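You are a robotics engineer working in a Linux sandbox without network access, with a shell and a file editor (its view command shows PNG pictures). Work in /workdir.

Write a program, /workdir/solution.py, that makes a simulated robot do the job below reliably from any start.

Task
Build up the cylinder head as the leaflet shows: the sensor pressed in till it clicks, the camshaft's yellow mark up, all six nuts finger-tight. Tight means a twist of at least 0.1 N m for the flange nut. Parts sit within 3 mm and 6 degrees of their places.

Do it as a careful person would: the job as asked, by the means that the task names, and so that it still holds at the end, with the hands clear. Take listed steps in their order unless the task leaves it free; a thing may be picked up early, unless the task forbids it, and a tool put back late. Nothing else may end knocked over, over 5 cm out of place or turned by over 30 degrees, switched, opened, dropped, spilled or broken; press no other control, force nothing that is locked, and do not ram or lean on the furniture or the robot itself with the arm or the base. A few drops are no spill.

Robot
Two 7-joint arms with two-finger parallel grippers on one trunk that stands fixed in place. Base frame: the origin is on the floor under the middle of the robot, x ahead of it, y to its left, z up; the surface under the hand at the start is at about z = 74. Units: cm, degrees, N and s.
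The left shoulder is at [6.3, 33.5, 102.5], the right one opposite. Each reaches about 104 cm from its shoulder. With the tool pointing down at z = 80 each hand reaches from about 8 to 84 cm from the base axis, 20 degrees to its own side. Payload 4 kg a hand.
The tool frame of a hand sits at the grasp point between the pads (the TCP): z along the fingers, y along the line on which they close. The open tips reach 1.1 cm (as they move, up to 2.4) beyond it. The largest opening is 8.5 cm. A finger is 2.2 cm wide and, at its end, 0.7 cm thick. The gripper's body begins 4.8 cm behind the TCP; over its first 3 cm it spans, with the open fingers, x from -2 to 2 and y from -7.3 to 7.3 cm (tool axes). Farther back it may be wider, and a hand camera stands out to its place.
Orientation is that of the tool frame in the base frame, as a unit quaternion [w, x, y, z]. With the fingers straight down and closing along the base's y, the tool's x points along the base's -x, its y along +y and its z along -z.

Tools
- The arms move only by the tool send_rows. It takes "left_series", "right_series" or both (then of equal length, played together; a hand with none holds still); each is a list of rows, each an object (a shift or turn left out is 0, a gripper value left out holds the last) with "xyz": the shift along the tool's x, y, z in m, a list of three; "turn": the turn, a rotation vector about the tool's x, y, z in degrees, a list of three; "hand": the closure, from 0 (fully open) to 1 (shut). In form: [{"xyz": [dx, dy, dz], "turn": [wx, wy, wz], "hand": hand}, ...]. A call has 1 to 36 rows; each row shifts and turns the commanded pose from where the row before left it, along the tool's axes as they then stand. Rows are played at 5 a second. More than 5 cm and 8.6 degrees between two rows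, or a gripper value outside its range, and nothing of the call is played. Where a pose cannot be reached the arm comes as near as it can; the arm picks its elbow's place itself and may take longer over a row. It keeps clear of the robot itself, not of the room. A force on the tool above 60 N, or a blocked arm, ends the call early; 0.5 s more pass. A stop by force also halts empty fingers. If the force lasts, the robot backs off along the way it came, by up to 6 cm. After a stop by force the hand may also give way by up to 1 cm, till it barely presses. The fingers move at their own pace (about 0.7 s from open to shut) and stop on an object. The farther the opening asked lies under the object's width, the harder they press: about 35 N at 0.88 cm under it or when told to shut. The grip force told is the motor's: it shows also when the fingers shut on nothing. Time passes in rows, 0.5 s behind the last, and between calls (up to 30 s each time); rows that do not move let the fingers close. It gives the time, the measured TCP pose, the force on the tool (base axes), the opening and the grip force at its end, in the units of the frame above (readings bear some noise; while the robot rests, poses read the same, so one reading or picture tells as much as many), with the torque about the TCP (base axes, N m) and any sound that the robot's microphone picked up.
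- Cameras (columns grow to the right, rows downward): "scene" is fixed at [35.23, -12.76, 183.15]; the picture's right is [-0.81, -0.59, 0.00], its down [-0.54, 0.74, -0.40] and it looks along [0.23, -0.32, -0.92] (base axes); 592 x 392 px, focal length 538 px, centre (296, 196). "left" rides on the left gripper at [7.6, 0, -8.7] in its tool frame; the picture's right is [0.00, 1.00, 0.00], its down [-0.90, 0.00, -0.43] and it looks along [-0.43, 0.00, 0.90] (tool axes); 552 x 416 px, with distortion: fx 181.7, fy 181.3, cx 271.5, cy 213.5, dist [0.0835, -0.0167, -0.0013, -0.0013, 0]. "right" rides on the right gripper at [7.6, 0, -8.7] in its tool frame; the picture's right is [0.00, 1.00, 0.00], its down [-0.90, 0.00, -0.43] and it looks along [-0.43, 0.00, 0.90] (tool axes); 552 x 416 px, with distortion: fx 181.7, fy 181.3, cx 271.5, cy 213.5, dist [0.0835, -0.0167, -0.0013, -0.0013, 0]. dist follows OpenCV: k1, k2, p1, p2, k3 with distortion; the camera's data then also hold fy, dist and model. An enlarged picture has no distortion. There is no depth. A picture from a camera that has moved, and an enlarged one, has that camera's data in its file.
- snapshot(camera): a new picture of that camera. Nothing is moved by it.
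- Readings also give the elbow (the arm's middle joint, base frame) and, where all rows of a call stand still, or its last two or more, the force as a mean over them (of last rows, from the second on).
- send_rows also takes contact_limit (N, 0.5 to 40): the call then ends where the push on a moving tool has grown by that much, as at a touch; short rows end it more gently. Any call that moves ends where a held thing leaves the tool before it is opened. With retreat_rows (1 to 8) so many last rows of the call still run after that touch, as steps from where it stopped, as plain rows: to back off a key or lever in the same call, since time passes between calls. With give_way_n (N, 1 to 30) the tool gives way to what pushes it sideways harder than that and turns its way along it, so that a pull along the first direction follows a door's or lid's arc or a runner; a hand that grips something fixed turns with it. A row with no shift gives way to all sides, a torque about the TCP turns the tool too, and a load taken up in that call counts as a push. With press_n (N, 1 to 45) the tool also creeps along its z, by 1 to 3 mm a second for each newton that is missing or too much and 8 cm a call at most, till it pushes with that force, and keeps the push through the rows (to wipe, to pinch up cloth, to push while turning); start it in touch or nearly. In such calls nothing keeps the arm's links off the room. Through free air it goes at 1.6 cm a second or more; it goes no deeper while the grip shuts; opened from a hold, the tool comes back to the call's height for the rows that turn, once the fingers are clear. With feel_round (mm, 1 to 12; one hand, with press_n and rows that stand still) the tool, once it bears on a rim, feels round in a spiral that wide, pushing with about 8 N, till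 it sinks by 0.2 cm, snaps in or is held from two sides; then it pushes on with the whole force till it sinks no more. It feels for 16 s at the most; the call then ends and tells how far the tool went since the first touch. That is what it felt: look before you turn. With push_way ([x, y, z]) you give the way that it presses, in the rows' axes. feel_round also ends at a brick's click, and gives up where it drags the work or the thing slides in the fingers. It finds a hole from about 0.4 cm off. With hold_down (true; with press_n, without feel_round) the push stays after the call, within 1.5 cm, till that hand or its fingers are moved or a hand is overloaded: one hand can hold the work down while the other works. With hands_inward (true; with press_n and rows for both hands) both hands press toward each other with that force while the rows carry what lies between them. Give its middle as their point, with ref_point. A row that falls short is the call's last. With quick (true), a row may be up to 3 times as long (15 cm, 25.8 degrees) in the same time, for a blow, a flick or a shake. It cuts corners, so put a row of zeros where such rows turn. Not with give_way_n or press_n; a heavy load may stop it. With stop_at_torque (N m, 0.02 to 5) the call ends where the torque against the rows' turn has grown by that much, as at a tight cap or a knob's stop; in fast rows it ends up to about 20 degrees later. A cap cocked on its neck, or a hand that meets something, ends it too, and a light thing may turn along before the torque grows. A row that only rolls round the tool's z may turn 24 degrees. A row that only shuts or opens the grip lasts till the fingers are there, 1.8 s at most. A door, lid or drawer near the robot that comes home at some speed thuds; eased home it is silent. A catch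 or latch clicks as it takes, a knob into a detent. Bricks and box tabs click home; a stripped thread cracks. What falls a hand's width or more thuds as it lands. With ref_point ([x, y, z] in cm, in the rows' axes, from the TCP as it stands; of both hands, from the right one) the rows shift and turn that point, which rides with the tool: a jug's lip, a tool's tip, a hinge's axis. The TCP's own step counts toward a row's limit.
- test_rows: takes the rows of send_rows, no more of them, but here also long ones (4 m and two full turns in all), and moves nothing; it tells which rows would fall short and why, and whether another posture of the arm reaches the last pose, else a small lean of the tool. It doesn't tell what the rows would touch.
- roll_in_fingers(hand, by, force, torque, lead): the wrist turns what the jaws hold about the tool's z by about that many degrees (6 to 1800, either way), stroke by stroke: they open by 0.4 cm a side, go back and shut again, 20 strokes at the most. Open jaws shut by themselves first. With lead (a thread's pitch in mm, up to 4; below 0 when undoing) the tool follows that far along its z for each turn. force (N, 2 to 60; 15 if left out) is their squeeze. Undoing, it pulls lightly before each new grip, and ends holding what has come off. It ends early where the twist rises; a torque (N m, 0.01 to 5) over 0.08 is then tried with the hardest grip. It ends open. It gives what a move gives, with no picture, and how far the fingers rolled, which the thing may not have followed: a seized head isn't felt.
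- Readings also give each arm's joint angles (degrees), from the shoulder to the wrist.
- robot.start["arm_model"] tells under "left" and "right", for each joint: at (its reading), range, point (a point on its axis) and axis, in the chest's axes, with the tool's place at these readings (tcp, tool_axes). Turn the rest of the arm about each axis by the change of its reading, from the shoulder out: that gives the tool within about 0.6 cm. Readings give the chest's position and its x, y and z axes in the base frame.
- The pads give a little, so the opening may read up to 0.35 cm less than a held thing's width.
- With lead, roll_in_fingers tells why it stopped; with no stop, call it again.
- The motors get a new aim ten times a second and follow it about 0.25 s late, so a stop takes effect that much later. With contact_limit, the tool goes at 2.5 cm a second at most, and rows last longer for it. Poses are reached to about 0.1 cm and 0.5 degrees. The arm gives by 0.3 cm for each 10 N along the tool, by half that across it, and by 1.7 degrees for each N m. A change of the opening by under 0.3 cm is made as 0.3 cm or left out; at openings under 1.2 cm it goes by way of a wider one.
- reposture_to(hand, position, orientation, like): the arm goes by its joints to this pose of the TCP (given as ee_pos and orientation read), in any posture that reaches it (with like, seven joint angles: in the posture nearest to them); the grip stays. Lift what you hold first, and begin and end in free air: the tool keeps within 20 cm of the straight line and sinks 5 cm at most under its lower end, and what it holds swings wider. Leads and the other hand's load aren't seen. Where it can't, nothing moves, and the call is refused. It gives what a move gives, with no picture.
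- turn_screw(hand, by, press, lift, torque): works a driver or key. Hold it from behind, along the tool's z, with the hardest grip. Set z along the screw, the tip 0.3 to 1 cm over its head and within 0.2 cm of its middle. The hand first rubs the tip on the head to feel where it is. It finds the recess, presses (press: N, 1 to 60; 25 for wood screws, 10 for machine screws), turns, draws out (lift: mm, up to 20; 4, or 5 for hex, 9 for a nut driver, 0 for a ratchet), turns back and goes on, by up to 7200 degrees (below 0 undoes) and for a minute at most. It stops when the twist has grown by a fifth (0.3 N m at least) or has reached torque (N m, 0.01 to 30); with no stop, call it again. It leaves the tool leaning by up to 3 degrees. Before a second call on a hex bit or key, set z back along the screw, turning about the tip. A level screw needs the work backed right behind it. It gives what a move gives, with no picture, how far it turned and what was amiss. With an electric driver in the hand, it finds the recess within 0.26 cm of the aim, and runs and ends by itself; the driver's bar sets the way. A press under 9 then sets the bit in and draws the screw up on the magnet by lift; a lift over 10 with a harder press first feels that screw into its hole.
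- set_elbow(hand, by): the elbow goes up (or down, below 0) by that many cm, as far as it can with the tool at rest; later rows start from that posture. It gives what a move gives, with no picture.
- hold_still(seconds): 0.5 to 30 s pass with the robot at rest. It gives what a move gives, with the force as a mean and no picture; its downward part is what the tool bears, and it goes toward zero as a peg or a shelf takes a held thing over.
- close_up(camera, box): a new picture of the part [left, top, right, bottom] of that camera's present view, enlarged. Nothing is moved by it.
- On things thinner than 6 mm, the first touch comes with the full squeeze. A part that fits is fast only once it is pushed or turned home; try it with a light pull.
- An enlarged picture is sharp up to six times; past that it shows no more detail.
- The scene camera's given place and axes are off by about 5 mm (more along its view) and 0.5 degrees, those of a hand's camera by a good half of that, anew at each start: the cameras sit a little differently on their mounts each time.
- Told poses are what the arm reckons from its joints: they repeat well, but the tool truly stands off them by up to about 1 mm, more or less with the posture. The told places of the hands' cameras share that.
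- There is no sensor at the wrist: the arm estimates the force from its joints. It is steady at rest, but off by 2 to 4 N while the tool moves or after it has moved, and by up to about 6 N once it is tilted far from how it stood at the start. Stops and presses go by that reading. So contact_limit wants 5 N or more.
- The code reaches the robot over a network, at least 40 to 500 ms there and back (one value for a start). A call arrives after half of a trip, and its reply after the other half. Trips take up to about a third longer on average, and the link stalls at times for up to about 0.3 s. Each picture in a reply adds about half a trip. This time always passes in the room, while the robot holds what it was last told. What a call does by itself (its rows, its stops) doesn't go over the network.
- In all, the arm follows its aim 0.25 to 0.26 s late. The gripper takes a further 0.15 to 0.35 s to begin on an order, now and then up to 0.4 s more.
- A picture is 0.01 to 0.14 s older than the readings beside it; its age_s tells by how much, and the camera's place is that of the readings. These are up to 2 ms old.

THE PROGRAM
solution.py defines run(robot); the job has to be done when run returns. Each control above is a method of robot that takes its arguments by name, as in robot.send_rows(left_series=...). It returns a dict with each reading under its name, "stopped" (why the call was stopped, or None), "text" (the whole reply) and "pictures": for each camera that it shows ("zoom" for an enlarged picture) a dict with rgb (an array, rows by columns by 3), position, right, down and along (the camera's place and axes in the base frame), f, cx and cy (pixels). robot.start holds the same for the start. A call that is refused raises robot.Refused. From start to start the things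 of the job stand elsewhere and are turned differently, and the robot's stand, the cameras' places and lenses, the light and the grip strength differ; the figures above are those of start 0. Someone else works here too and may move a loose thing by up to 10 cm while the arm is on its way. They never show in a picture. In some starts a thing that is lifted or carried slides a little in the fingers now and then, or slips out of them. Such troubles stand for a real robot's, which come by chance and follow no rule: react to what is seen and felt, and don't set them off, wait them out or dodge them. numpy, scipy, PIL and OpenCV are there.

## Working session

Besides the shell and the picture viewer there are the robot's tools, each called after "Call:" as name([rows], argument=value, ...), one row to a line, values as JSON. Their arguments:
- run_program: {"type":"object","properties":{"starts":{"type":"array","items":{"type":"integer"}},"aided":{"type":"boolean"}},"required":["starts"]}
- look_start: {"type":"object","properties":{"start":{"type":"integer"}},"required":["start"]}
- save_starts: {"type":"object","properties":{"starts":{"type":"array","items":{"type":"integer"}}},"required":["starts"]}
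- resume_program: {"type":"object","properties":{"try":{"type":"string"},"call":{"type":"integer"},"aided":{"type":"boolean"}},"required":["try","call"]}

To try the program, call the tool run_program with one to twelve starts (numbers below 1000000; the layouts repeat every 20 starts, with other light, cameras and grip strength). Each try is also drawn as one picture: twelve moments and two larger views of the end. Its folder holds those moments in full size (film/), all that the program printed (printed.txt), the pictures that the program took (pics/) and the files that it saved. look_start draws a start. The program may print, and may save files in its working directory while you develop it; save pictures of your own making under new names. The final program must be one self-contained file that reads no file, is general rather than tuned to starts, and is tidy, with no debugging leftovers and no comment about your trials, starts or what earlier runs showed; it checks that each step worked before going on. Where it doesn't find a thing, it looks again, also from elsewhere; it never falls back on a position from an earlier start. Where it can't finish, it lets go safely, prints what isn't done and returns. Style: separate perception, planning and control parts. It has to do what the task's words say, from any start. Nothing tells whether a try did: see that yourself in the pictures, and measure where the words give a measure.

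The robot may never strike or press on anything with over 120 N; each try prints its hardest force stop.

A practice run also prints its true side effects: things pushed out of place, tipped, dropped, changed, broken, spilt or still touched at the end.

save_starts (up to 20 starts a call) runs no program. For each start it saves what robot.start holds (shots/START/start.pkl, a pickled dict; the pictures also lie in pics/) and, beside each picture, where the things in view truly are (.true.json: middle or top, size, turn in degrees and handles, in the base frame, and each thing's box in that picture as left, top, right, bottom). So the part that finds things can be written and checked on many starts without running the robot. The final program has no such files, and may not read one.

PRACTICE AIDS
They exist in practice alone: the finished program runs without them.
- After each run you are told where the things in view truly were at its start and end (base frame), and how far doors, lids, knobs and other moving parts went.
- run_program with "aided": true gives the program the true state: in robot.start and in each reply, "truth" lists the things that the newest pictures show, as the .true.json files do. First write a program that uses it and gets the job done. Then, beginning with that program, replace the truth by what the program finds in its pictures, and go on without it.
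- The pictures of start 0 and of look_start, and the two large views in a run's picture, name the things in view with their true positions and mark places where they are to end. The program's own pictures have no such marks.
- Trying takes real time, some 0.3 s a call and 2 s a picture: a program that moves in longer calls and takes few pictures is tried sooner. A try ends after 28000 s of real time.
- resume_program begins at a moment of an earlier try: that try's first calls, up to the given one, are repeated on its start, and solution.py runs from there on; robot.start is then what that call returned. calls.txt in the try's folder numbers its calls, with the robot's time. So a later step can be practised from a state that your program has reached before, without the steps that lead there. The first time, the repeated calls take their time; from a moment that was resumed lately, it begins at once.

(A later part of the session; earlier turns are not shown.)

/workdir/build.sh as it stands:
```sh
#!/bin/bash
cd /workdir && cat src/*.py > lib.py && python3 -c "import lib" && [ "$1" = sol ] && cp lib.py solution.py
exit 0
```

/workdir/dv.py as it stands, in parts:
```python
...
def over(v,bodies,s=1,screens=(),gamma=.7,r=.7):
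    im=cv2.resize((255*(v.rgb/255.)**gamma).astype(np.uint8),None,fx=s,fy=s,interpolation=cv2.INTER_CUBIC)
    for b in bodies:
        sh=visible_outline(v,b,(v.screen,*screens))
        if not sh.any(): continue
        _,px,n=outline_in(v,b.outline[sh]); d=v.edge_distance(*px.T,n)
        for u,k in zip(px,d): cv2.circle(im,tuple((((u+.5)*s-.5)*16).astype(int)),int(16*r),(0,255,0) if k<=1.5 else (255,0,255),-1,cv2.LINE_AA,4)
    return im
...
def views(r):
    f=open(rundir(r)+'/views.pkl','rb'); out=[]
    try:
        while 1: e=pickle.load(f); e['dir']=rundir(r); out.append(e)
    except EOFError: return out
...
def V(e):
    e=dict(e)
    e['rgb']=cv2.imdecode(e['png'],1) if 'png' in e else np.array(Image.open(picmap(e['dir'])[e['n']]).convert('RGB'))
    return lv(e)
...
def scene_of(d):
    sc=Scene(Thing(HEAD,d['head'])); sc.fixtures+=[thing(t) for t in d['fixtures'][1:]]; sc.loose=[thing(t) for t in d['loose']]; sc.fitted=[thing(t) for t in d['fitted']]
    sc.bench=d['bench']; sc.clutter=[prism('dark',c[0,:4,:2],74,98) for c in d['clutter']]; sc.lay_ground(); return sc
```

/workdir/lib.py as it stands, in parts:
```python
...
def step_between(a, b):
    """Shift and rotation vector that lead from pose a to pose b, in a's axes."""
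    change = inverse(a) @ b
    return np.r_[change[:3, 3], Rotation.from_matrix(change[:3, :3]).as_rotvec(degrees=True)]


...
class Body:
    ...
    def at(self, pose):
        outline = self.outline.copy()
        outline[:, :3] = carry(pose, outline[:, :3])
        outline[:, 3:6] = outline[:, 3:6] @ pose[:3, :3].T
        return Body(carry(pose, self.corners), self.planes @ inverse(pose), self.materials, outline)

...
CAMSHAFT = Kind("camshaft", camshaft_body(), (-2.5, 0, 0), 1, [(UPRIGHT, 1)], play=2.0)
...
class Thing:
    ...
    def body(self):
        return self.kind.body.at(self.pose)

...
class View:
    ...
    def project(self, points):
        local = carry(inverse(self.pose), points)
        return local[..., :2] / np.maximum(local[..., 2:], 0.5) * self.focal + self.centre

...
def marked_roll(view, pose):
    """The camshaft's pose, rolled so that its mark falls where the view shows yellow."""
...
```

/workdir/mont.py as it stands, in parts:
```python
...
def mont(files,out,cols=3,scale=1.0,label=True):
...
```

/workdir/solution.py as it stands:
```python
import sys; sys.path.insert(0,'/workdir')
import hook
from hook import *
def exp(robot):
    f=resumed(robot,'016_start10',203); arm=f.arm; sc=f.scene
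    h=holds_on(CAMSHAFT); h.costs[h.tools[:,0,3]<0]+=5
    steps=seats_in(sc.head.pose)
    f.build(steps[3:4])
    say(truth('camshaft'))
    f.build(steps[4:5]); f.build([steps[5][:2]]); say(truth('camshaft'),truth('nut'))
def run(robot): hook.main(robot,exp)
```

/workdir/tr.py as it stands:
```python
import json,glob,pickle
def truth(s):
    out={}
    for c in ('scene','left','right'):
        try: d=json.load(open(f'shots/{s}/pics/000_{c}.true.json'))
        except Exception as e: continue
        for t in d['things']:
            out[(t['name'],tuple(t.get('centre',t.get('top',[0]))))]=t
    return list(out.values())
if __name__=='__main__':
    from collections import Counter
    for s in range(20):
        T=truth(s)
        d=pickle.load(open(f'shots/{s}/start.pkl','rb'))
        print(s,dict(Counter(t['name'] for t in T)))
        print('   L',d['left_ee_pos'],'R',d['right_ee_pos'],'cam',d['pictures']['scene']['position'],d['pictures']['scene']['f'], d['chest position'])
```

```bash
cd /workdir; cat src/40_arm.py; cat hook.py dv.py ed.py
```

```text
# ======================================================================================
# Control: the arms
# ======================================================================================

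TOUCH = 6.0                 # the force that counts as a touch


class Trouble(Exception):
    """A step did not go as planned."""


def closure(opening):
    return float(np.clip(1 - opening / FULL_OPENING, 0, 1))


class Arm:
    """One arm with its gripper and its camera."""

    MOST_ROWS = 36

    def __init__(self, robot, side):
        self.robot, self.side = robot, side
        self.load = None        # the part that it holds, posed in the tool's frame
        self.sounds = []
        self.reach = Reach(robot.start, side)
        self.note(robot.start)
        self.lens = robot.start["pictures"][side]
        self.told_mount = self.mount = inverse(self.pose) @ camera_pose(self.lens)

    def note(self, reply):
        """Takes over the readings of a reply."""
        self.reply = reply
        w, x, y, z = self.read("orientation")
        self.pose = pose_of(Rotation.from_quat([x, y, z, w]).as_matrix(), self.read("ee_pos"))
        self.opening = float(np.clip(self.read("width"), 0, FULL_OPENING))
        self.twist = self.reach.sign * self.read("joint angles")[6]
        self.sounds += [reply["heard"]] if reply.get("heard") else []
        if self.opening < 0.5:
            self.load = None

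    def read(self, name):
        return self.reply[f"{self.side}_{name}"]

    def call(self, control, **arguments):
        """Works one of the robot's controls. It tells why that was cut short or refused, or None."""
        try:
            self.note(control(**arguments))
        except self.robot.Refused as refusal:
            return str(refusal)
        return self.reply["stopped"]

    def send(self, rows, **options):
        return self.call(self.robot.send_rows, **{f"{self.side}_series": rows}, **options)

    def follow(self, poses, opening=None, **options):
        """Takes the tool through the poses, one row for each. It tells why it stopped, or None."""
        steps = [step_between(a, b) for a, b in zip([self.pose, *poses], poses)]
        rows = [{"xyz": (step[:3] / 100).tolist(), "turn": step[3:].tolist()} for step in steps] + [{}]
        if opening is not None:
            rows[0]["hand"] = closure(opening)
        for first in range(0, len(rows), self.MOST_ROWS):
            stop = self.send(rows[first:first + self.MOST_ROWS], **options)
            if stop:
                return stop
        return None

    def move(self, *poses):
        return self.follow(paced([self.pose, *map(self.reach.leaned_in, poses)]))

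    def feel(self, *poses, stride=0.5):
        """Moves slowly through the poses until the tool touches something."""
        self.follow(paced([self.pose, *map(self.reach.leaned_in, poses)], stride, 2.0), contact_limit=TOUCH)

    def push_down(self, force, **options):
        """Presses straight down on what the tool touches."""
        self.send([{}] * 8, press_n=force, push_way=(-self.pose[2, :3]).tolist(), **options)

    def roll(self, by, lead, torque):
        """Turns what lies between the fingers, stroke by stroke. It tells why that stopped, or None."""
        return self.call(self.robot.roll_in_fingers, hand=self.side, by=by, lead=lead, torque=torque)

    def grip(self, opening):
        self.send([{"hand": closure(opening)}])

    def close_up(self, target, scale):
        """A picture of the target with about so many pixels for each cm, as far as the camera can."""
        lens, size = self.lens, np.array(self.lens["rgb"].shape[1::-1])
        local = carry(inverse(self.pose @ self.mount), target)
        local[2] = max(local[2], 0.5 * np.linalg.norm(local))
        matrix = np.array([[lens["f"], 0, lens["cx"]], [0, lens["fy"], lens["cy"]], [0, 0, 1]])
        pixel = cv2.projectPoints(local[None], np.zeros(3), np.zeros(3), matrix, np.array(lens["dist"]))[0].ravel()
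        half = size / 2 / np.clip(scale * local[2] / lens["f"], 1.15, 6)
        pixel = np.clip(pixel, half, size - half)
        box = [int(value) for value in (*(pixel - half), *(pixel + half))]
        picture = self.robot.close_up(camera=self.side, box=box)["pictures"]["zoom"]
        self.pose = camera_pose(picture) @ inverse(self.told_mount)
        return picture

    def view(self, target, scale):
        picture = self.close_up(target, scale)
        return View(picture, self.pose @ self.mount, join(fingers(self.opening), PALM).at(self.pose))

    def calibrate(self):
        """Finds out how the camera sits on the tool, from the open fingers."""
        if self.mount is self.told_mount:
            mount = true_mount(self.close_up(carry(self.pose, -0.5 * Z), 33), self.told_mount)
            self.mount = self.mount if mount is None else mount
"""dev: logging hooks round lib (log.txt, views.pkl in the run folder)"""
import os
os.environ['OMP_NUM_THREADS']=os.environ['OPENBLAS_NUM_THREADS']='1'
import sys,time,pickle,traceback,inspect
import numpy as np, lib
from lib import *
cv2.setNumThreads(1)
np.set_printoptions(suppress=True,linewidth=200)
S=dict(n=0,t=0,f=None,truth=None)
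LOG=open('log.txt','w',buffering=1); VW=open('views.pkl','wb')
def say(*a): print(f"[{S['n']:4d} {S['t']:6.1f}]",*a,file=LOG)
def H(p):
    sc=S['f'] and S['f'].scene
    return (carry(inverse(sc.head.pose),p) if sc else np.asarray(p)).round(2).tolist()
def R(x): return np.round(x,2).tolist()
def lean(T): return round(float(angle_between(T[:3,2],-Z)))
def nm(k): return k.name.split()[-1]
def TH(t): return f"{nm(t.kind)}{H(t.middle)} up{np.round(t.pose[2,:3],2).tolist()} s{t.support:.2f}"
class Proxy:
    def __init__(s,r): s.r=r; s.start=r.start; s.Refused=r.Refused
    def __getattr__(s,name):
        def call(**kw):
            r=getattr(s.r,name)(**kw); S['n']+=1; S['t']=r.get('t',S['t']); S['truth']=r.get('truth')
            ex={k:v for k,v in r.items() if not k.startswith(('left_','right_','chest','left joints','right joints','stopped')) and k not in('text','t','pictures','truth')}
            if name not in('close_up','snapshot'):
                h=kw.get('hand') or ('left' if 'left_series' in kw else 'right'); opt={k:v for k,v in kw.items() if 'series' not in k}
                JT.append((h,r[h+'_ee_pos'],r[h+'_orientation'],r[h+'_joint angles'],r[h+'_elbow'])); ex.pop('stops so far',0); opt.pop('push_way',0)
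                if (opt and 'contact_limit' not in opt) or ex or r.get('stopped') or VERB: say('   .',name[:9],h[0],len(kw.get(h+'_series',[])),opt or '',H(r[h+'_ee_pos']),'F',r[h+'_ft_force'],'w',r[h+'_width'],(r.get('stopped') or '')[:60],ex or '')
            return r
        return call
VERB=False; JT=[]
def wrap(obj,name,after=None,before=None):
    if not hasattr(obj,name): return
    f=getattr(obj,name)
    def g(*a,**k):
        if before: before(*a,**k)
        try: r=f(*a,**k)
        except Trouble as e:
            if not getattr(e,'said',0): say('TROUBLE',name,e); e.said=1
            raise
        if after: after(r,*a,**k)
        return r
    setattr(obj,name,g)
def things(L): return [(t.kind.name,t.pose.copy(),t.support) for t in L]
def keep(v,a,*_,**__):
    sc=S['f'].scene; fr=[x.function for x in inspect.stack()[2:9] if x.function!='g']
    pickle.dump(dict(n=S['n'],png=cv2.imencode('.png',v.rgb)[1],tag=fr,side=a.side,pose=a.pose,mount=a.mount,w=a.opening,f=v.focal,c=v.centre+.5,load=a.load and things([a.load])[0],truth=S['truth'],
        scene=sc and dict(head=sc.head.pose,fixtures=things(sc.fixtures),loose=things(sc.loose),fitted=things(sc.fitted),bench=sc.bench,clutter=[c.corners for c in sc.clutter])),VW); VW.flush()
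wrap(Arm,'view',keep)
wrap(Fitter,'__init__',lambda r,f,*a:S.update(f=f))
def surveyed(r,f):
    from collections import Counter
    say('SURVEY',R(f.scene.head.pose[:3,3]),round(heading(f.scene.head.pose[:3,0]),2),dict(Counter(nm(t.kind) for t in f.scene.things())),'clutter',[H(c.points.mean(0)) for c in f.scene.clutter],'cal',[a.mount is not a.told_mount for a in f.arms.values()],'cpu',round(time.process_time()))
    sc=f.scene; pickle.dump(dict(head=sc.head.pose,fixtures=things(sc.fixtures),loose=things(sc.loose),fitted=[],bench=sc.bench,clutter=[c.corners for c in sc.clutter]),open('scene.pkl','wb'))
wrap(Fitter,'survey',surveyed)
wrap(Fitter,'take',lambda r,f,t:say('  held w',R(f.arm.opening),'F',f.arm.read('ft_force'),'M',f.arm.read('ft_torque')),
     lambda f,t:say('TAKE',t.side[0],TH(t.thing),'cost',R(t.cost),'w',t.width,'lean',lean(t.pick),lean(t.goal@inverse(t.thing.pose)@t.pick),'hold',R((inverse(t.pick)@t.thing.pose)[:3,3]),'->',H(t.goal[:3,3])))
def tr_near(p,kind):
    L=[t for t in S['truth'] or [] if t['name']==kind.name and 'centre' in t]
    return min(L,key=lambda t:np.linalg.norm(t['centre']-p)) if L else None
def held(r,v,tool,load):
    t,slid=r; b=t.kind.body.points; c=carry(t.pose,(b.min(0)+b.max(0))/2); T=tr_near(carry(tool,c),t.kind); ex=''
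    if T is not None:
        d=carry(inverse(tool),T['centre'])-c
        if np.linalg.norm(d)<3: ex=f"true-fit {R(d)} tilt {T['tilt']}"
    say('  inhand',"SLID" if slid else '','s',R(t.support),R(np.r_[t.middle-load.middle,step_between(np.eye(4),t.pose@inverse(load.pose))[3:]]),ex)
wrap(lib,'held_pose',held)
wrap(lib,'lying_pose',lambda r,v,sc,t:say('  lying',None if r is None else R(np.r_[sc.head.pose[:3,:3].T@(carry(r,t.kind.middle)-t.middle),step_between(t.pose,r)[3:]]),'s',R(S['fit'].support),S['fit'].samples))
wrap(lib,'fit_edges',lambda r,*a,**k:S.update(fit=r))
wrap(lib,'head_near',lambda r,v,sc,p,*a:say('  head s',R(r.support),r.samples,R(step_between(moved(sc.head.pose,p-sc.head.pose[:3,3]),r.pose@inverse(sc.head.pose)@moved(sc.head.pose,p-sc.head.pose[:3,3])))))
wrap(lib,'seated_pose',lambda r,v,sc,t,*a:say('  seated s',R(r.support),R(np.r_[sc.head.pose[:3,:3].T@(r.middle-t.middle),step_between(t.pose,r.pose)[3:]])))
wrap(Fitter,'lower',lambda r,f,p,g:say('  lower',r,f.arm.load and R(np.r_[f.scene.head.pose[:3,:3].T@((f.arm.pose@f.arm.load.pose)[:3,3]-g[:3,3])])))
wrap(Fitter,'put',lambda r,f,p,g,s:say('  PUT',nm(r.kind),'seat' if r in s else 'stop',H(r.pose[:3,3])))
wrap(Fitter,'sweep',lambda r,f,x,y,*a:say('  swept',R([x,y]),[TH(t) for t in f.scene.loose if np.linalg.norm(np.subtract(H(t.middle)[:2],(x,y)))<12] if a else ''))
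wrap(Fitter,'look_again',lambda r,f,t,*a:say('  looked',TH(t),'=>',[TH(x) for x in f.scene.loose if np.linalg.norm(x.middle-t.middle)<3]))
for n in('travel','choose','search','press','screw_down','secure','inspect','look_at','come_down_on','place_for_load'): wrap(Fitter,n)
wrap(Fitter,'back_off',lambda r,f:say('  backed off',H(f.arm.pose[:3,3]),'load',bool(f.arm.load)))
def main(robot,fn=None):
    t=time.time(); pickle.dump(robot.start,open('start.pkl','wb'))
    try: (fn or lib.run)(Proxy(robot))
    except Exception as e: say(traceback.format_exc()); print('EXC',repr(e))
    pickle.dump(JT,open('joints.pkl','wb'))
    say('END real',round(time.time()-t),'cpu',round(time.process_time()))
def resumed(robot,run,n):
    """a Fitter with the state that the run had at its last view before call n"""
    import dv,os,types
    L=[e for e in dv.views(run) if e['n']<=n+1]; d=dv.rundir(run)
    st=pickle.load(open(d+'/start.pkl' if os.path.exists(d+'/start.pkl') else f"/workdir/shots/{int(d.split('start')[-1])}/start.pkl",'rb'))
    now=robot.start; robot.start=st; f=Fitter(robot); S['n']=n
    for side,a in f.arms.items():
        a.note(now); m=[e['mount'] for e in L if e['side']==side]
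        if m: a.mount=m[-1]
    e=L[-1]; f.arm=f.arms[e['side']]; f.scene=dv.scene_of(e['scene']); f.arm.load=e['load'] and dv.thing(e['load'])
    return f
def truth(name,near=None):
    L=[t for t in S['truth'] or [] if name in t['name']]
    return [{k:t[k] for k in('centre','yaw','tilt','foot_top_z')} for t in L if near is None or np.linalg.norm(np.subtract(t['centre'],near))<4]
"""dev helpers on top of lib"""
import json,glob,pickle,time,sys
from lib import *
from PIL import Image
from mont import mont
def pic(f):
    c=json.load(open(f[:-4]+'.json')); c['rgb']=np.array(Image.open(f).convert('RGB')); return c
def told(c):
    U,_,V=np.linalg.svd(np.array([c['right'],c['down'],c['along']]).T); return pose_of(U@V,c['position'])
def vw(run,n,e=np.zeros(6),screen=None):
    c=pic(glob.glob(f'/workdir/runs/{run}*/pics/{n:03d}_*.png')[0]); return View(c,told(c)@nudge(e),screen)
eR=np.array([-0.015,-0.072,-0.407,-0.026,0.172,0.167])
H3=moved(turn(Z,-89.95),[65.99,1.565,74.0])
def over(v,bodies,s=1,screens=(),gamma=.7,r=.7):
    im=cv2.resize((255*(v.rgb/255.)**gamma).astype(np.uint8),None,fx=s,fy=s,interpolation=cv2.INTER_CUBIC)
    for b in bodies:
        sh=visible_outline(v,b,(v.screen,*screens))
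        if not sh.any(): continue
        _,px,n=outline_in(v,b.outline[sh]); d=v.edge_distance(*px.T,n)
        for u,k in zip(px,d): cv2.circle(im,tuple((((u+.5)*s-.5)*16).astype(int)),int(16*r),(0,255,0) if k<=1.5 else (255,0,255),-1,cv2.LINE_AA,4)
    return im
def crop(im,c,r): 
    c=np.int32(c); return np.pad(im,((r,r),(r,r),(0,0)))[c[1]:c[1]+2*r,c[0]:c[0]+2*r]
LOGS={3:'014_start3',**{s:f'015_start{s}' for s in (20,36,26,32,37,38,27)}}
def logof(s): return pickle.load(open(f'/workdir/runs/{LOGS[s]}/log.pkl','rb'))
def lv(e,mount=None,screen=True):
    m=e['mount'] if mount is None else mount
    return View(dict(rgb=e['rgb'],f=e['f'],cx=e['c'][0],cy=e['c'][1]),e['pose']@m,join(fingers(e['w']),PALM).at(e['pose']) if screen else None)

def pe(e): return dict(rgb=e['rgb'],f=e['f'],cx=e['c'][0],cy=e['c'][1])
KINDS={k.name:k for k in (*SMALL_KINDS,CAMSHAFT,HEAD,LEAFLET,*WOODEN_KINDS)}
def rundir(r): return sorted(glob.glob(f'/workdir/runs/{r}'))[0]
def views(r):
    f=open(rundir(r)+'/views.pkl','rb'); out=[]
    try:
        while 1: e=pickle.load(f); e['dir']=rundir(r); out.append(e)
    except EOFError: return out
from functools import lru_cache
@lru_cache
def picmap(d):
    ns=[int(l.split()[0]) for l in open(d+'/calls.txt') if 'close_up' in l or 'snapshot' in l]
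    fs=sorted([f for f in glob.glob(d+'/pics/*.png') if '/000_' not in f],key=lambda f:int(f.split('/')[-1].split('_')[0]))
    return dict(zip(ns,fs))
def V(e):
    e=dict(e)
    e['rgb']=cv2.imdecode(e['png'],1) if 'png' in e else np.array(Image.open(picmap(e['dir'])[e['n']]).convert('RGB'))
    return lv(e)
def thing(t): return Thing(KINDS[t[0]],t[1],t[2])
def scene_of(d):
    sc=Scene(Thing(HEAD,d['head'])); sc.fixtures+=[thing(t) for t in d['fixtures'][1:]]; sc.loose=[thing(t) for t in d['loose']]; sc.fitted=[thing(t) for t in d['fitted']]
    sc.bench=d['bench']; sc.clutter=[prism('dark',c[0,:4,:2],74,98) for c in d['clutter']]; sc.lay_ground(); return sc
def sub(f,a,b):
    f='/workdir/src/'+f if '/' not in f else f
    s=open(f).read(); assert s.count(a)==1,(f,a,s.count(a)); open(f,'w').write(s.replace(a,b))
def cut(f,a,b,new):
    f='/workdir/src/'+f if '/' not in f else f
    s=open(f).read(); i=s.index(a); j=s.index(b,i+1) if b else len(s); open(f,'w').write(s[:i]+new+s[j:])
```

```bash
cd /workdir; cat src/50_job.py
```

```text
# ======================================================================================
# Control: looking round, and handling the parts
# ======================================================================================

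NUT_TRAVEL = 0.7            # from where a nut rests on its thread down to the cap
THREAD_LEAD = 1.25          # mm
NUT_TORQUE = 0.2            # N m
MOST_MISHAPS = 25


class Fitter:
    """The two arms at the bench. One of them works while the other is parked."""

    def __init__(self, robot):
        self.robot = robot
        self.arms = {side: Arm(robot, side) for side in ("left", "right")}
        self.arm, self.scene, self.failures = self.arms["right"], None, []

    def planner(self):
        return Planner(self.scene, {side: arm.reach for side, arm in self.arms.items()}, self.failures)

    def travel(self, goal, opening=None):
        """Takes the working arm over all that is known to the goal."""
        arm, load = self.arm, self.arm.load
        pace = (3.0, 5.0) if load and load.kind is CAMSHAFT else ()
        for _ in range(3):
            if self.scene is None:
                legs = [[arm.reach.leaned_in(pose) for pose in arm.reach.swing(arm.pose, goal, arm.twist)]]
            else:
                skin = np.vstack([GRIPPER_SKIN, *([load.skin[::3]] if load else [])])
                legs = route(arm.reach, self.scene.relief(), skin, arm.pose, goal, arm.twist)
            stop = arm.follow([pose for leg in legs for pose in paced(leg, *pace)], opening)
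            if stop or arm.load is not load:
                raise Trouble(stop or f"the {load.kind.name} has slipped out")
            distance, angle = gap_between(arm.pose, legs[-1][-1])
            if distance < 0.6 and angle < 2.5:
                return
        raise Trouble("the arm did not get where it was sent")

    def park(self):
        if gap_between(self.arm.pose, self.arm.reach.parking())[0] > 2:
            self.travel(self.arm.reach.parking(), FULL_OPENING)

    def use(self, side):
        if side != self.arm.side:
            self.park()
            self.arm = self.arms[side]
        return self.arm

    # --- Looking

    def overlook(self, target, height):
        """Brings a camera high over the target."""
        side = min(self.arms, key=lambda side: self.arms[side].reach.viewpoint(target, height)[1] + (side != self.arm.side))
        self.travel(self.use(side).reach.viewpoint(target, height)[0], FULL_OPENING)
        self.arm.calibrate()

    def first_views(self):
        """Views in which to look for the head."""
        for pictures in (self.robot.snapshot(camera="scene")["pictures"], self.robot.start["pictures"]):
            yield View(pictures["scene"], camera_pose(pictures["scene"]))
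        for bearing in (0, -40, 40, -70, 70):
            target = carry(turn(Z, bearing), (62, 0, BENCH_HEIGHT))
            self.overlook(target, 48)
            yield self.arm.view(target, 4)

    def survey(self):
        """Finds the head and all that lies round it."""
        for self.arm in self.arms.values():
            self.arm.calibrate()
            self.park()
        for first in self.first_views():
            rough = find_head(first)
            if rough:
                break
        else:
            raise Trouble("the cylinder head is nowhere to be seen")
        self.scene = scene_from(first, rough)
        self.overlook(carry(rough.pose, 2 * Y), 38)
        view = self.arm.view(carry(rough.pose, 8 * Z), 15)
        for leeway in (0.7, 0.2):
            self.scene.head = Thing(HEAD, levelled(head_near(view, self.scene, carry(rough.pose, 8 * Z), leeway).pose))
        first.pose = self.scene.head.pose @ inverse(rough.pose) @ first.pose
        self.scene = scene_from(first, self.scene.head)
        wide = [self.sweep(x, 2) for x in (0, -34, 36)]
        for view in wide:
            self.scene.note_clutter(view)
        self.scene.lay_ground()

    def sweep(self, x, y, height=38):
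        """Looks over the bench round that place of the head's frame, first widely and then closely."""
        scene, target = self.scene, carry(self.scene.head.pose, (x, y, 0))
        self.overlook(target, height)
        wide = self.arm.view(target, 7)
        scene.note_bench(wide)
        scene.observe(wide, WOODEN_KINDS, scene.fixtures)
        scene.lay_ground()
        scene.observe(wide, (CAMSHAFT,), scene.loose)
        spots = np.array([patch.mean(0) for patch in scene.unexplained(wide, 0.5) if np.ptp(patch, axis=0).max() < 14])
        spots = [spot for spot in spots if np.linalg.norm(spot - target) < 30]
        while spots:
            group = [spot for spot in spots if np.linalg.norm(spot - spots[0]) < 13]
            view = self.arm.view((np.min(group, 0) + np.max(group, 0)) / 2, 15)
            scene.observe(view, SMALL_KINDS, scene.loose)
            spots = [spot for spot in spots[1:] if not view.holds(view.project(spot), 3.5 * view.scale(spot))]
        return wide

    def look_at(self, thing, near, shunned=()):
        """A close view of the thing, by the working arm if it can have one."""
        for side in sorted(self.arms, key=lambda side: side != self.arm.side):
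            pose = lookout(self.arms[side].reach, self.scene, thing, near, shunned)
            if pose is not None:
                self.use(side)
                self.travel(pose, FULL_OPENING)
                return self.arm.view(thing.middle, min(28, 160 / thing.kind.radius))
        raise Trouble(f"there is no view of the {thing.kind.name}")

    def look_again(self, thing, near):
        """Brings what is known of a loose part and its neighbours up to date."""
        scene, view = self.scene, self.look_at(thing, near)
        scene.observe(view, SMALL_KINDS if thing.kind in SMALL_KINDS else (thing.kind,), scene.loose, thing)

    def search(self, kind):
        """Looks over the bench, from ever new places, until a loose part of that kind turns up."""
        for x, y in ((0, -9), (0, 14), (-30, -6), (-30, 16), (32, -6), (32, 16), (-52, 4), (54, 4), (-17, 0), (17, 0)):
            self.sweep(x, y, 32)
            if any(thing.kind is kind for thing in self.scene.loose):
                return
        raise Trouble(f"no further {kind.name} is to be seen")

    # --- Taking and putting

    def choose(self, seats):
        """The next transfer, planned on a fresh look at its part."""
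        kind, seen = seats[0].kind, []
        for _ in range(8):
            things = [thing for thing in self.scene.loose if thing.kind is kind]
            transfer = things and self.planner().next_transfer(
                [thing for thing in things if thing in seen] or things, seats, self.arm.side)
            if transfer and transfer.thing in seen:
                return transfer
            if transfer:
                self.use(transfer.side)
                place = transfer.thing.middle
                self.look_again(transfer.thing, transfer.pick)
                seen = [thing for thing in self.scene.loose if np.linalg.norm(thing.middle - place) < 3]
            elif seen:
                seen = []
            elif things:
                raise Trouble(f"there is no way to take the {kind.name}")
            else:
                self.search(kind)
        raise Trouble(f"no {kind.name} stays to be taken")

    def take(self, transfer):
        """Grips the part, after a last look from just above it, and lifts it."""
        arm, thing = self.use(transfer.side), transfer.thing
        hold, back = inverse(transfer.pick) @ thing.pose, way_in(transfer.pick)
        self.failures.append(transfer.pick)
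        self.travel(moved(transfer.pick, 2 * back + Z), self.planner().widest_opening(transfer))
        pose = lying_pose(arm.view(carry(transfer.pick, 2 * Z), 35), self.scene, thing)
        if pose is None:
            raise Trouble(f"the {thing.kind.name} is not where it was")
        pick = pose @ inverse(hold)
        arm.feel(moved(pick, 2 * back), moved(pick, 0.6 * back))
        arm.feel(pick)
        if gap_between(arm.pose, pick)[0] > 0.3:
            raise Trouble(f"the fingers met something on their way to the {thing.kind.name}")
        arm.grip(0)
        if not -0.4 < arm.opening - transfer.width < 0.25:
            raise Trouble(f"the fingers did not close on the {thing.kind.name}")
        slide = step_between(arm.pose, pick) * [1, 0, 1, 0, 1, 0]
        arm.load = Thing(thing.kind, nudge(slide) @ hold)
        self.scene.loose.remove(thing)
        if arm.move(moved(arm.pose, HOVER * Z)) or not arm.load:
            raise Trouble(f"the {thing.kind.name} did not come up")
        self.failures.pop()

    def lower(self, place, goal):
        """Lowers the held part to its goal. It tells whether the part got near enough to be let go."""
        arm, hold = self.arm, self.arm.load.pose

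        def height():
            return (arm.pose @ hold)[2, 3] - place.pose[2, 3]

        tool, rise = goal @ inverse(hold), goal[2, 3] - place.pose[2, 3]
        arm.feel(moved(tool, (place.entry + 0.4 - rise) * Z))
        arm.feel(moved(tool, -0.2 * Z * (rise < 0.1)), stride=0.3)
        if height() > place.drop + 0.28 and place.entry and place.kind not in (FOLLOWER, CAMSHAFT):
            arm.push_down(10, feel_round=3)
        return height() < place.drop + 0.28

    def put(self, place, goal, seats):
        """Brings the held part to its goal and lets it go. If it slides in the fingers, it may go elsewhere."""
        arm, scene = self.arm, self.scene
        for _ in range(4):
            above = place.entry + 1.2 - (goal[2, 3] - place.pose[2, 3])
            self.travel(moved(goal, above * Z) @ inverse(arm.load.pose))
            view = arm.view(carry(arm.pose, arm.load.middle), min(45, 170 / place.kind.radius))
            arm.load, has_slid = held_pose(view, arm.pose, arm.load)
            if has_slid:
                place, goal = self.place_for_load(seats)
                continue
            head = head_near(view, scene, goal[:3, 3], 0.1, arm.load.body.at(arm.pose)).pose
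            if self.lower(place, head @ inverse(scene.head.pose) @ goal if place in seats else goal):
                break
            if arm.move(moved(arm.pose, 1.5 * Z)) or not arm.load:
                raise Trouble(f"the {place.kind.name} has slipped out")
        else:
            raise Trouble(f"the {place.kind.name} does not go into its place")
        self.let_go(place.kind.play)
        place.thing = Thing(place.kind, moved(goal, (place.pose[2, 3] - goal[2, 3]) * Z))
        (scene.fitted if place in seats else scene.loose).append(place.thing)
        return place

    def place_for_load(self, seats):
        arm = self.arm
        found = self.planner().resting_place(arm.side, arm.load, arm.opening, seats)
        if found is None:
            raise Trouble(f"there is no place to set the {arm.load.kind.name} down")
        return found

    def let_go(self, play):
        arm = self.arm
        arm.load = None
        arm.grip(arm.opening + play)
        backed = moved(arm.pose, 2 * way_in(arm.pose))
        arm.move(backed, moved(backed, 2 * Z))

    def back_off(self):
        """Takes the tool up and away from whatever went wrong."""
        arm = self.arm
        arm.send([{}] * 4)
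        if arm.load:
            arm.move(moved(arm.pose, HOVER * Z))
        else:
            self.let_go(1.0 if arm.read("gripper_force") > 5 else 0.0)

    # --- Making sure of a fitted part

    def inspect(self, seat):
        """How much too high the part stands in its seat. One that sits askew counts as loose again."""
        thing, eyes = seat.thing, []
        for _ in range(3):
            view = self.look_at(thing, self.arm.pose, eyes)
            seen = seated_pose(view, self.scene, thing)
            eyes.append(view.eye)
            off = step_between(thing.pose, seen.pose)
            askew = np.linalg.norm(off[:2]) > 0.22 or np.linalg.norm(off[3:5 if thing.kind.turns > 2 else 6]) > 4
            if seen.support > 0.55 and not askew:
                thing.pose = thing.pose @ turn(Z, off[5] * (thing.kind is NUT))
                return off[2]
            if seen.support > 0.55 and len(eyes) > 1:
                self.scene.loose.append(seen)
                break
        self.scene.fitted.remove(thing)
        seat.thing = None
        raise Trouble(f"the {thing.kind.name} does not sit in its place")

    def come_down_on(self, thing, height, width, yaws):
        """Brings the fingertips straight down to that height on the thing, or till they touch."""
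        found = self.planner().upright_tool(thing, height, width, yaws)
        if found is None:
            raise Trouble(f"the {thing.kind.name} cannot be reached from above")
        arm, tool = self.use(found[0]), found[1]
        self.travel(moved(tool, 2.5 * Z), 2 * width)
        arm.feel(moved(tool, 0.6 * Z))
        arm.feel(tool, stride=0.3)
        return arm

    def press(self, thing):
        """Presses the thing down with the shut fingers, harder and harder. It tells whether it clicked."""
        arm = self.come_down_on(thing, thing.kind.body.points[:, 2].max(), 0.0, range(0, 360, 15))
        arm.sounds.clear()
        for force in (20, 32, 45):
            if not arm.sounds:
                arm.push_down(force)
        arm.move(moved(arm.pose, HOVER * Z))
        return bool(arm.sounds)

    def screw_down(self, nut, proud):
        """Turns the nut with the fingers. It tells whether the twist came to what is asked."""
        arm = self.come_down_on(nut, 0.35 + max(proud, 0), 1.3, heading(nut.pose[:3, 0]) + np.arange(0, 360, 60))
        stop = None
        while not stop and carry(arm.pose, fingertip(1.3) * Z)[2] > nut.pose[2, 3] - NUT_TRAVEL + 0.25:
            stop = arm.roll(900, THREAD_LEAD, NUT_TORQUE)
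        arm.move(moved(arm.pose, HOVER * Z))
        return bool(stop) and "torque" in stop

    def secure(self, seat):
        """Checks a part that has been put in, and presses or screws it home where it has to be."""
        thing, proud = seat.thing, self.inspect(seat)
        for _ in range(3):
            if thing.kind is NUT:
                thing.pose = moved(thing.pose, (seat.pose[2, 3] + proud - thing.pose[2, 3]) * Z)
                tight = self.screw_down(thing, 0)
                thing.pose = moved(thing.pose, (seat.pose[2, 3] - NUT_TRAVEL - thing.pose[2, 3]) * Z)
                proud = self.inspect(seat) - NUT_TRAVEL
                seat.fast = tight and proud < 0.25 - NUT_TRAVEL
            elif thing.kind is SENSOR:
                clicked = self.press(thing)
                seat.fast = self.inspect(seat) < (0.3 if clicked else 0.12)
            elif proud < 0.25:
                return
            else:
                self.press(thing)
                proud = self.inspect(seat)
            if seat.fast:
                return
        raise Trouble(f"the {thing.kind.name} does not go home")

    # --- The job

    def build(self, steps):
        """Fills the seats step by step. After a mishap it takes stock and goes on."""
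        doubtful, scenes_of_mishaps, mishaps = [], [], 0
        while True:
            empty = next(filter(None, ([seat for seat in step if not seat.thing] for step in steps)), [])
            doubtful = [seat for seat in doubtful if seat.thing]
            try:
                if self.arm.load:
                    self.put(*self.place_for_load([]), [])
                elif scenes_of_mishaps:
                    self.sweep(*carry(inverse(self.scene.head.pose), scenes_of_mishaps.pop())[:2], 32)
                elif doubtful:
                    self.secure(doubtful[0])
                    doubtful.pop(0)
                elif empty:
                    transfer = self.choose(empty)
                    self.take(transfer)
                    place = self.put(transfer.seat, transfer.goal, empty)
                    if place in empty:
                        doubtful = [place] + [seat for seat in exposed(steps) if len(empty) == 1 and seat is not place]
                else:
                    return
            except Trouble as trouble:
                mishaps += 1
                print(f"Mishap: {trouble}.")
                scenes_of_mishaps, doubtful = [self.arm.pose[:3, 3]], exposed(steps)
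                self.back_off()
                if mishaps >= MOST_MISHAPS:
                    raise

    def stand_clear(self):
        """Sets down what is still held, and parks the working arm."""
        for action in (lambda: self.arm.load and self.put(*self.place_for_load([]), []), self.park):
            try:
                action()
            except Trouble:
                self.back_off()


def exposed(steps):
    """The filled seats whose parts could still be knocked out, and put back."""
    covers = {ADJUSTER: FOLLOWER, FOLLOWER: CAMSHAFT, CAMSHAFT: CAP, CAP: NUT}
    filled = [seat for step in steps for seat in step if seat.thing]
    return [seat for seat in filled if not seat.fast and all(other.kind is not covers.get(seat.kind) for other in filled)]


def scene_from(view, head):
    scene = Scene(head)
    scene.note_bench(view)
    leaflet = find_leaflet(view, head)
    scene.fixtures += [leaflet] if leaflet else []
    scene.lay_ground()
    return scene


def levelled(pose):
    return moved(turn(Z, heading(pose[:3, 0])), (*pose[:2, 3], BENCH_HEIGHT))


def seats_in(head):
    """The seats in the order of the leaflet's steps."""
    def seat(kind, place, drop, entry):
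        return Seat(kind, head @ shift(*place), drop, entry)

    return ([seat(ADJUSTER, (x, BORE_Y, 5.0), 1.2, 2.2) for x in VALVE_X],
            [seat(FOLLOWER, (x, 0, 8.2), 0, 0.5) for x in VALVE_X],
            [seat(SENSOR, (*BOSS, BOSS_TOP), 0.7, 1.65)],
            [seat(CAMSHAFT, (0, 0, CAM_AXIS), 0, 4.5)],
            [seat(CAP, (x, 0, CAM_AXIS), 1.5, 2.95) for x in TOWER_X],
            [seat(NUT, (x, y, 13.8), 0, 0.45) for x in TOWER_X for y in both(STUD_Y)])


def run(robot):
    fitter, steps = Fitter(robot), seats_in(np.eye(4))
    try:
        fitter.survey()
        steps = seats_in(fitter.scene.head.pose)
        fitter.build(steps)
    except Trouble as trouble:
        undone = [seat.kind.name for step in steps for seat in step
                  if not seat.thing or (seat.kind in (SENSOR, NUT) and not seat.fast)]
        print(f"Giving up: {trouble}. Not done:", ", ".join(f"{undone.count(name)} x {name}" for name in dict.fromkeys(undone)))
    fitter.stand_clear()
```

```bash
cd /workdir; ls runs; cat a6.py; cat t4.py; cat t3.py; cat mont.py
```

```text
002_start0
003_start3
004_start3
005_start3
006_start3
007_start3
008_start3
009_start3
010_start3
011_start3
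012_start3
013_start0
013_start16
013_start3
013_start4
014_start3
015_start20
015_start24
015_start26
015_start27
015_start32
015_start36
015_start37
015_start38
016_start0
016_start10
017_start10
018_start10
from dv import *
np.set_printoptions(suppress=True,precision=2,linewidth=200)
for run in sys.argv[1:]:
    for e in views(run):
        if e['tag'][1] in('check','inspect'):
            sc=scene_of(e['scene']); v=V(e); c=v.at_height(v.size/2,85)
            t=min(sc.fitted,key=lambda t:np.linalg.norm(v.project(t.middle)-v.size/2)); t0=time.time()
            r=seated_pose(v,sc,t); print(e['n'],t.kind.name[-8:],round(r.support,2),step_between(t.pose,r.pose),'slant',round(angle_between(v.eye-t.middle,Z)),round(time.time()-t0,2))
from t3 import *
def seats_of(H):
    S=lambda k,x,y,z,d=0,e=0: Seat(k,H@shift(x,y,z),d,e)
    return [[S(ADJUSTER,x,BORE_Y,5.0,1.5) for x in VALVE_X],[S(FOLLOWER,x,0,8.2) for x in VALVE_X],[S(SENSOR,*BOSS,BOSS_TOP,.8)],[S(CAMSHAFT,0,0,CAM_AXIS)],
      [S(CAP,x,0,CAM_AXIS,1.5) for x in TOWER_X],[S(NUT,x,y,13.8) for x in TOWER_X for y in both(STUD_Y)]]
if __name__=='__main__':
    for k in (*SMALL_KINDS,CAMSHAFT):
        t=time.time(); h=holds_on(k); print(k.name,len(h.costs),round(time.time()-t,1),h.costs.min().round(2),h.costs.max().round(2),len(finger_skin(h.widths[0])),len(HAND_SKIN))
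    for s in map(int,sys.argv[1:]):
        sc=survey(s)[0]; st=pickle.load(open(f'shots/{s%20}/start.pkl','rb')); R={a:Reach(st,a) for a in('left','right')}; side='left'; print('==',s)
        for seats in seats_of(sc.head.pose):
            while seats:
                t=time.time(); P=Planner(sc,R,[]); TH=[th for th in sc.loose if th.kind is seats[0].kind]
                o=TH and P.next_transfer(TH,seats,side)
                if not o: print('NONE',seats[0].kind.name,[(carry(inverse(sc.head.pose),x.middle).round(0),x.pose[2,:3].round(1)) for x in TH]); break
                side=o.side; L=lambda T:round(float(angle_between(T[:3,2],-Z))); st=not any(o.seat is x for x in seats)
                if st or o.cost>3.5: print(f'{o.thing.kind.name[-8:]:8}',carry(inverse(sc.head.pose),o.thing.middle).round(0),o.thing.pose[2,:3].round(1),side[0],round(o.cost,2),o.width,L(o.pick),L(o.goal@inverse(o.thing.pose)@o.pick),step_between(o.pick,o.thing.pose)[:3].round(2),round(time.time()-t,1),st and (carry(inverse(sc.head.pose),o.goal[:3,3]).round(1),o.goal[2,:3].round(1)))
                if st: o.thing.pose=o.goal; continue
                sc.loose.remove(o.thing); sc.fitted.append(Thing(o.thing.kind,o.seat.pose)); seats[:]=[x for x in seats if x is not o.seat]
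from dv import *
from tr import truth
B=pickle.load(open('bund.pkl','rb')); F=pickle.load(open('fing.pkl','rb'))[1]
def cal(s,e): return lv(e,e['mount']@nudge(F[s,e['side']]))
def survey(s,pics=None):
    L=logof(s); sc=Scene(Thing(HEAD,B[s][0])); t=time.time()
    p=[e for e in L if e['tag']=='scene'][0]; v=View(p['p'],B[s][0]@inverse(p['head'])@camera_pose(p['p'])); sc.note_bench(v)
    lf=find_leaflet(v,sc.head)
    if lf: sc.fixtures.append(lf)
    W=[cal(s,e) for e in L if e['tag']=='wide']
    for v in W:
        sc.note_bench(v); sc.observe(v,WOODEN_KINDS,sc.fixtures); sc.lay_ground(); sc.observe(v,(CAMSHAFT,),sc.loose)
    t1=time.time()-t
    T=[cal(s,e) for e in L if e['tag']=='tile']
    for v in T: sc.observe(v,SMALL_KINDS,sc.loose)
    return sc,W,T,t1,time.time()-t
def report(s,sc):
    from collections import Counter
    print(s,dict(Counter(t.kind.name.split()[-1] for t in sc.things())))
    for t in truth(s%20):
        c=np.array(t.get('centre',[0,0,0])); k=[x for x in sc.loose if x.kind.name==t['name']]
        if t['name'] not in [q.name for q in (*SMALL_KINDS,CAMSHAFT)]: continue
        ce=lambda x: carry(x.pose,(-1.14,.14,-.04) if x.kind is CAMSHAFT else (x.kind.body.points.min(0)+x.kind.body.points.max(0))/2)
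        m=min(k,key=lambda x:np.linalg.norm(ce(x)-c),default=None)
        d=ce(m)-c if m else np.full(3,99)
        if np.abs(d).max()>.25: print('   off',t['name'],c,d.round(2),m and round(m.support,2))
    print('   cam',sc.one(CAMSHAFT).pose[2,:3].round(2))
    print('   low',[(t.kind.name,round(float(t.support),2),carry(inverse(sc.head.pose),t.middle).round(0).tolist()) for t in sc.things() if t.support<.65])
if __name__=='__main__':
    I=[]
    for s in map(int,sys.argv[1:]):
        sc,W,T,t1,t2=survey(s); report(s,sc); print('   time',round(t1,1),round(t2,1))
        I+=[over(v,[t.body for t in sc.things()],1,r=.5) for v in W]; pickle.dump([(t.kind.name,t.pose,t.support) for t in sc.things()],open(f'v/sc{s}.pkl','wb'))
    mont(I,'v/a.png',3,1)
import sys
from PIL import Image, ImageDraw
def mont(files,out,cols=3,scale=1.0,label=True):
    ims=[Image.open(f).convert('RGB') if isinstance(f,str) else Image.fromarray(f) for f in files]
    w=int(max(i.width for i in ims)*scale); h=int(max(i.height for i in ims)*scale)
    rows=(len(ims)+cols-1)//cols
    W=Image.new('RGB',(w*cols,h*rows))
    for k,im in enumerate(ims):
        im=im.resize((int(im.width*scale),int(im.height*scale)),Image.LANCZOS)
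        if label and isinstance(files[k],str): ImageDraw.Draw(im).text((3,3),files[k].split('/')[-1][:-4],fill=(255,255,0))
        W.paste(im,((k%cols)*w,(k//cols)*h))
    W.save(out)
if __name__=='__main__':
    mont(sys.argv[4:],sys.argv[1],int(sys.argv[2]),float(sys.argv[3]))
```

```bash
cd /workdir; export OMP_NUM_THREADS=1 OPENBLAS_NUM_THREADS=1; ./build.sh; cat > a7.py <<'E'
from dv import *
np.set_printoptions(suppress=True,precision=2,linewidth=200)
I=[]
for run in ('016_start10','018_start10'):
  for e in views(run):
    if e['scene'] and any(t[0]=='camshaft' for t in e['scene']['fitted']) and e['tag'][1] in('check','inspect'):
        sc=scene_of(e['scene']); v=V(e)
        t=min(sc.fitted,key=lambda t:np.linalg.norm(v.project(t.middle)-v.size/2))
        if t.kind is not CAMSHAFT: continue
        p=marked_roll(v,t.pose); print(run,e['n'],step_between(t.pose,p))
        I.append(over(v,[t.kind.body.at(p)],1.5,r=.5))
mont(I,'v/a.png',2,1)
E
python3 a7.py
```

```text
016_start10 218 [   0.    0.    0. -140.    0.    0.]
018_start10 219 [ 0.  0.  0.  4. -0. -0.]
```

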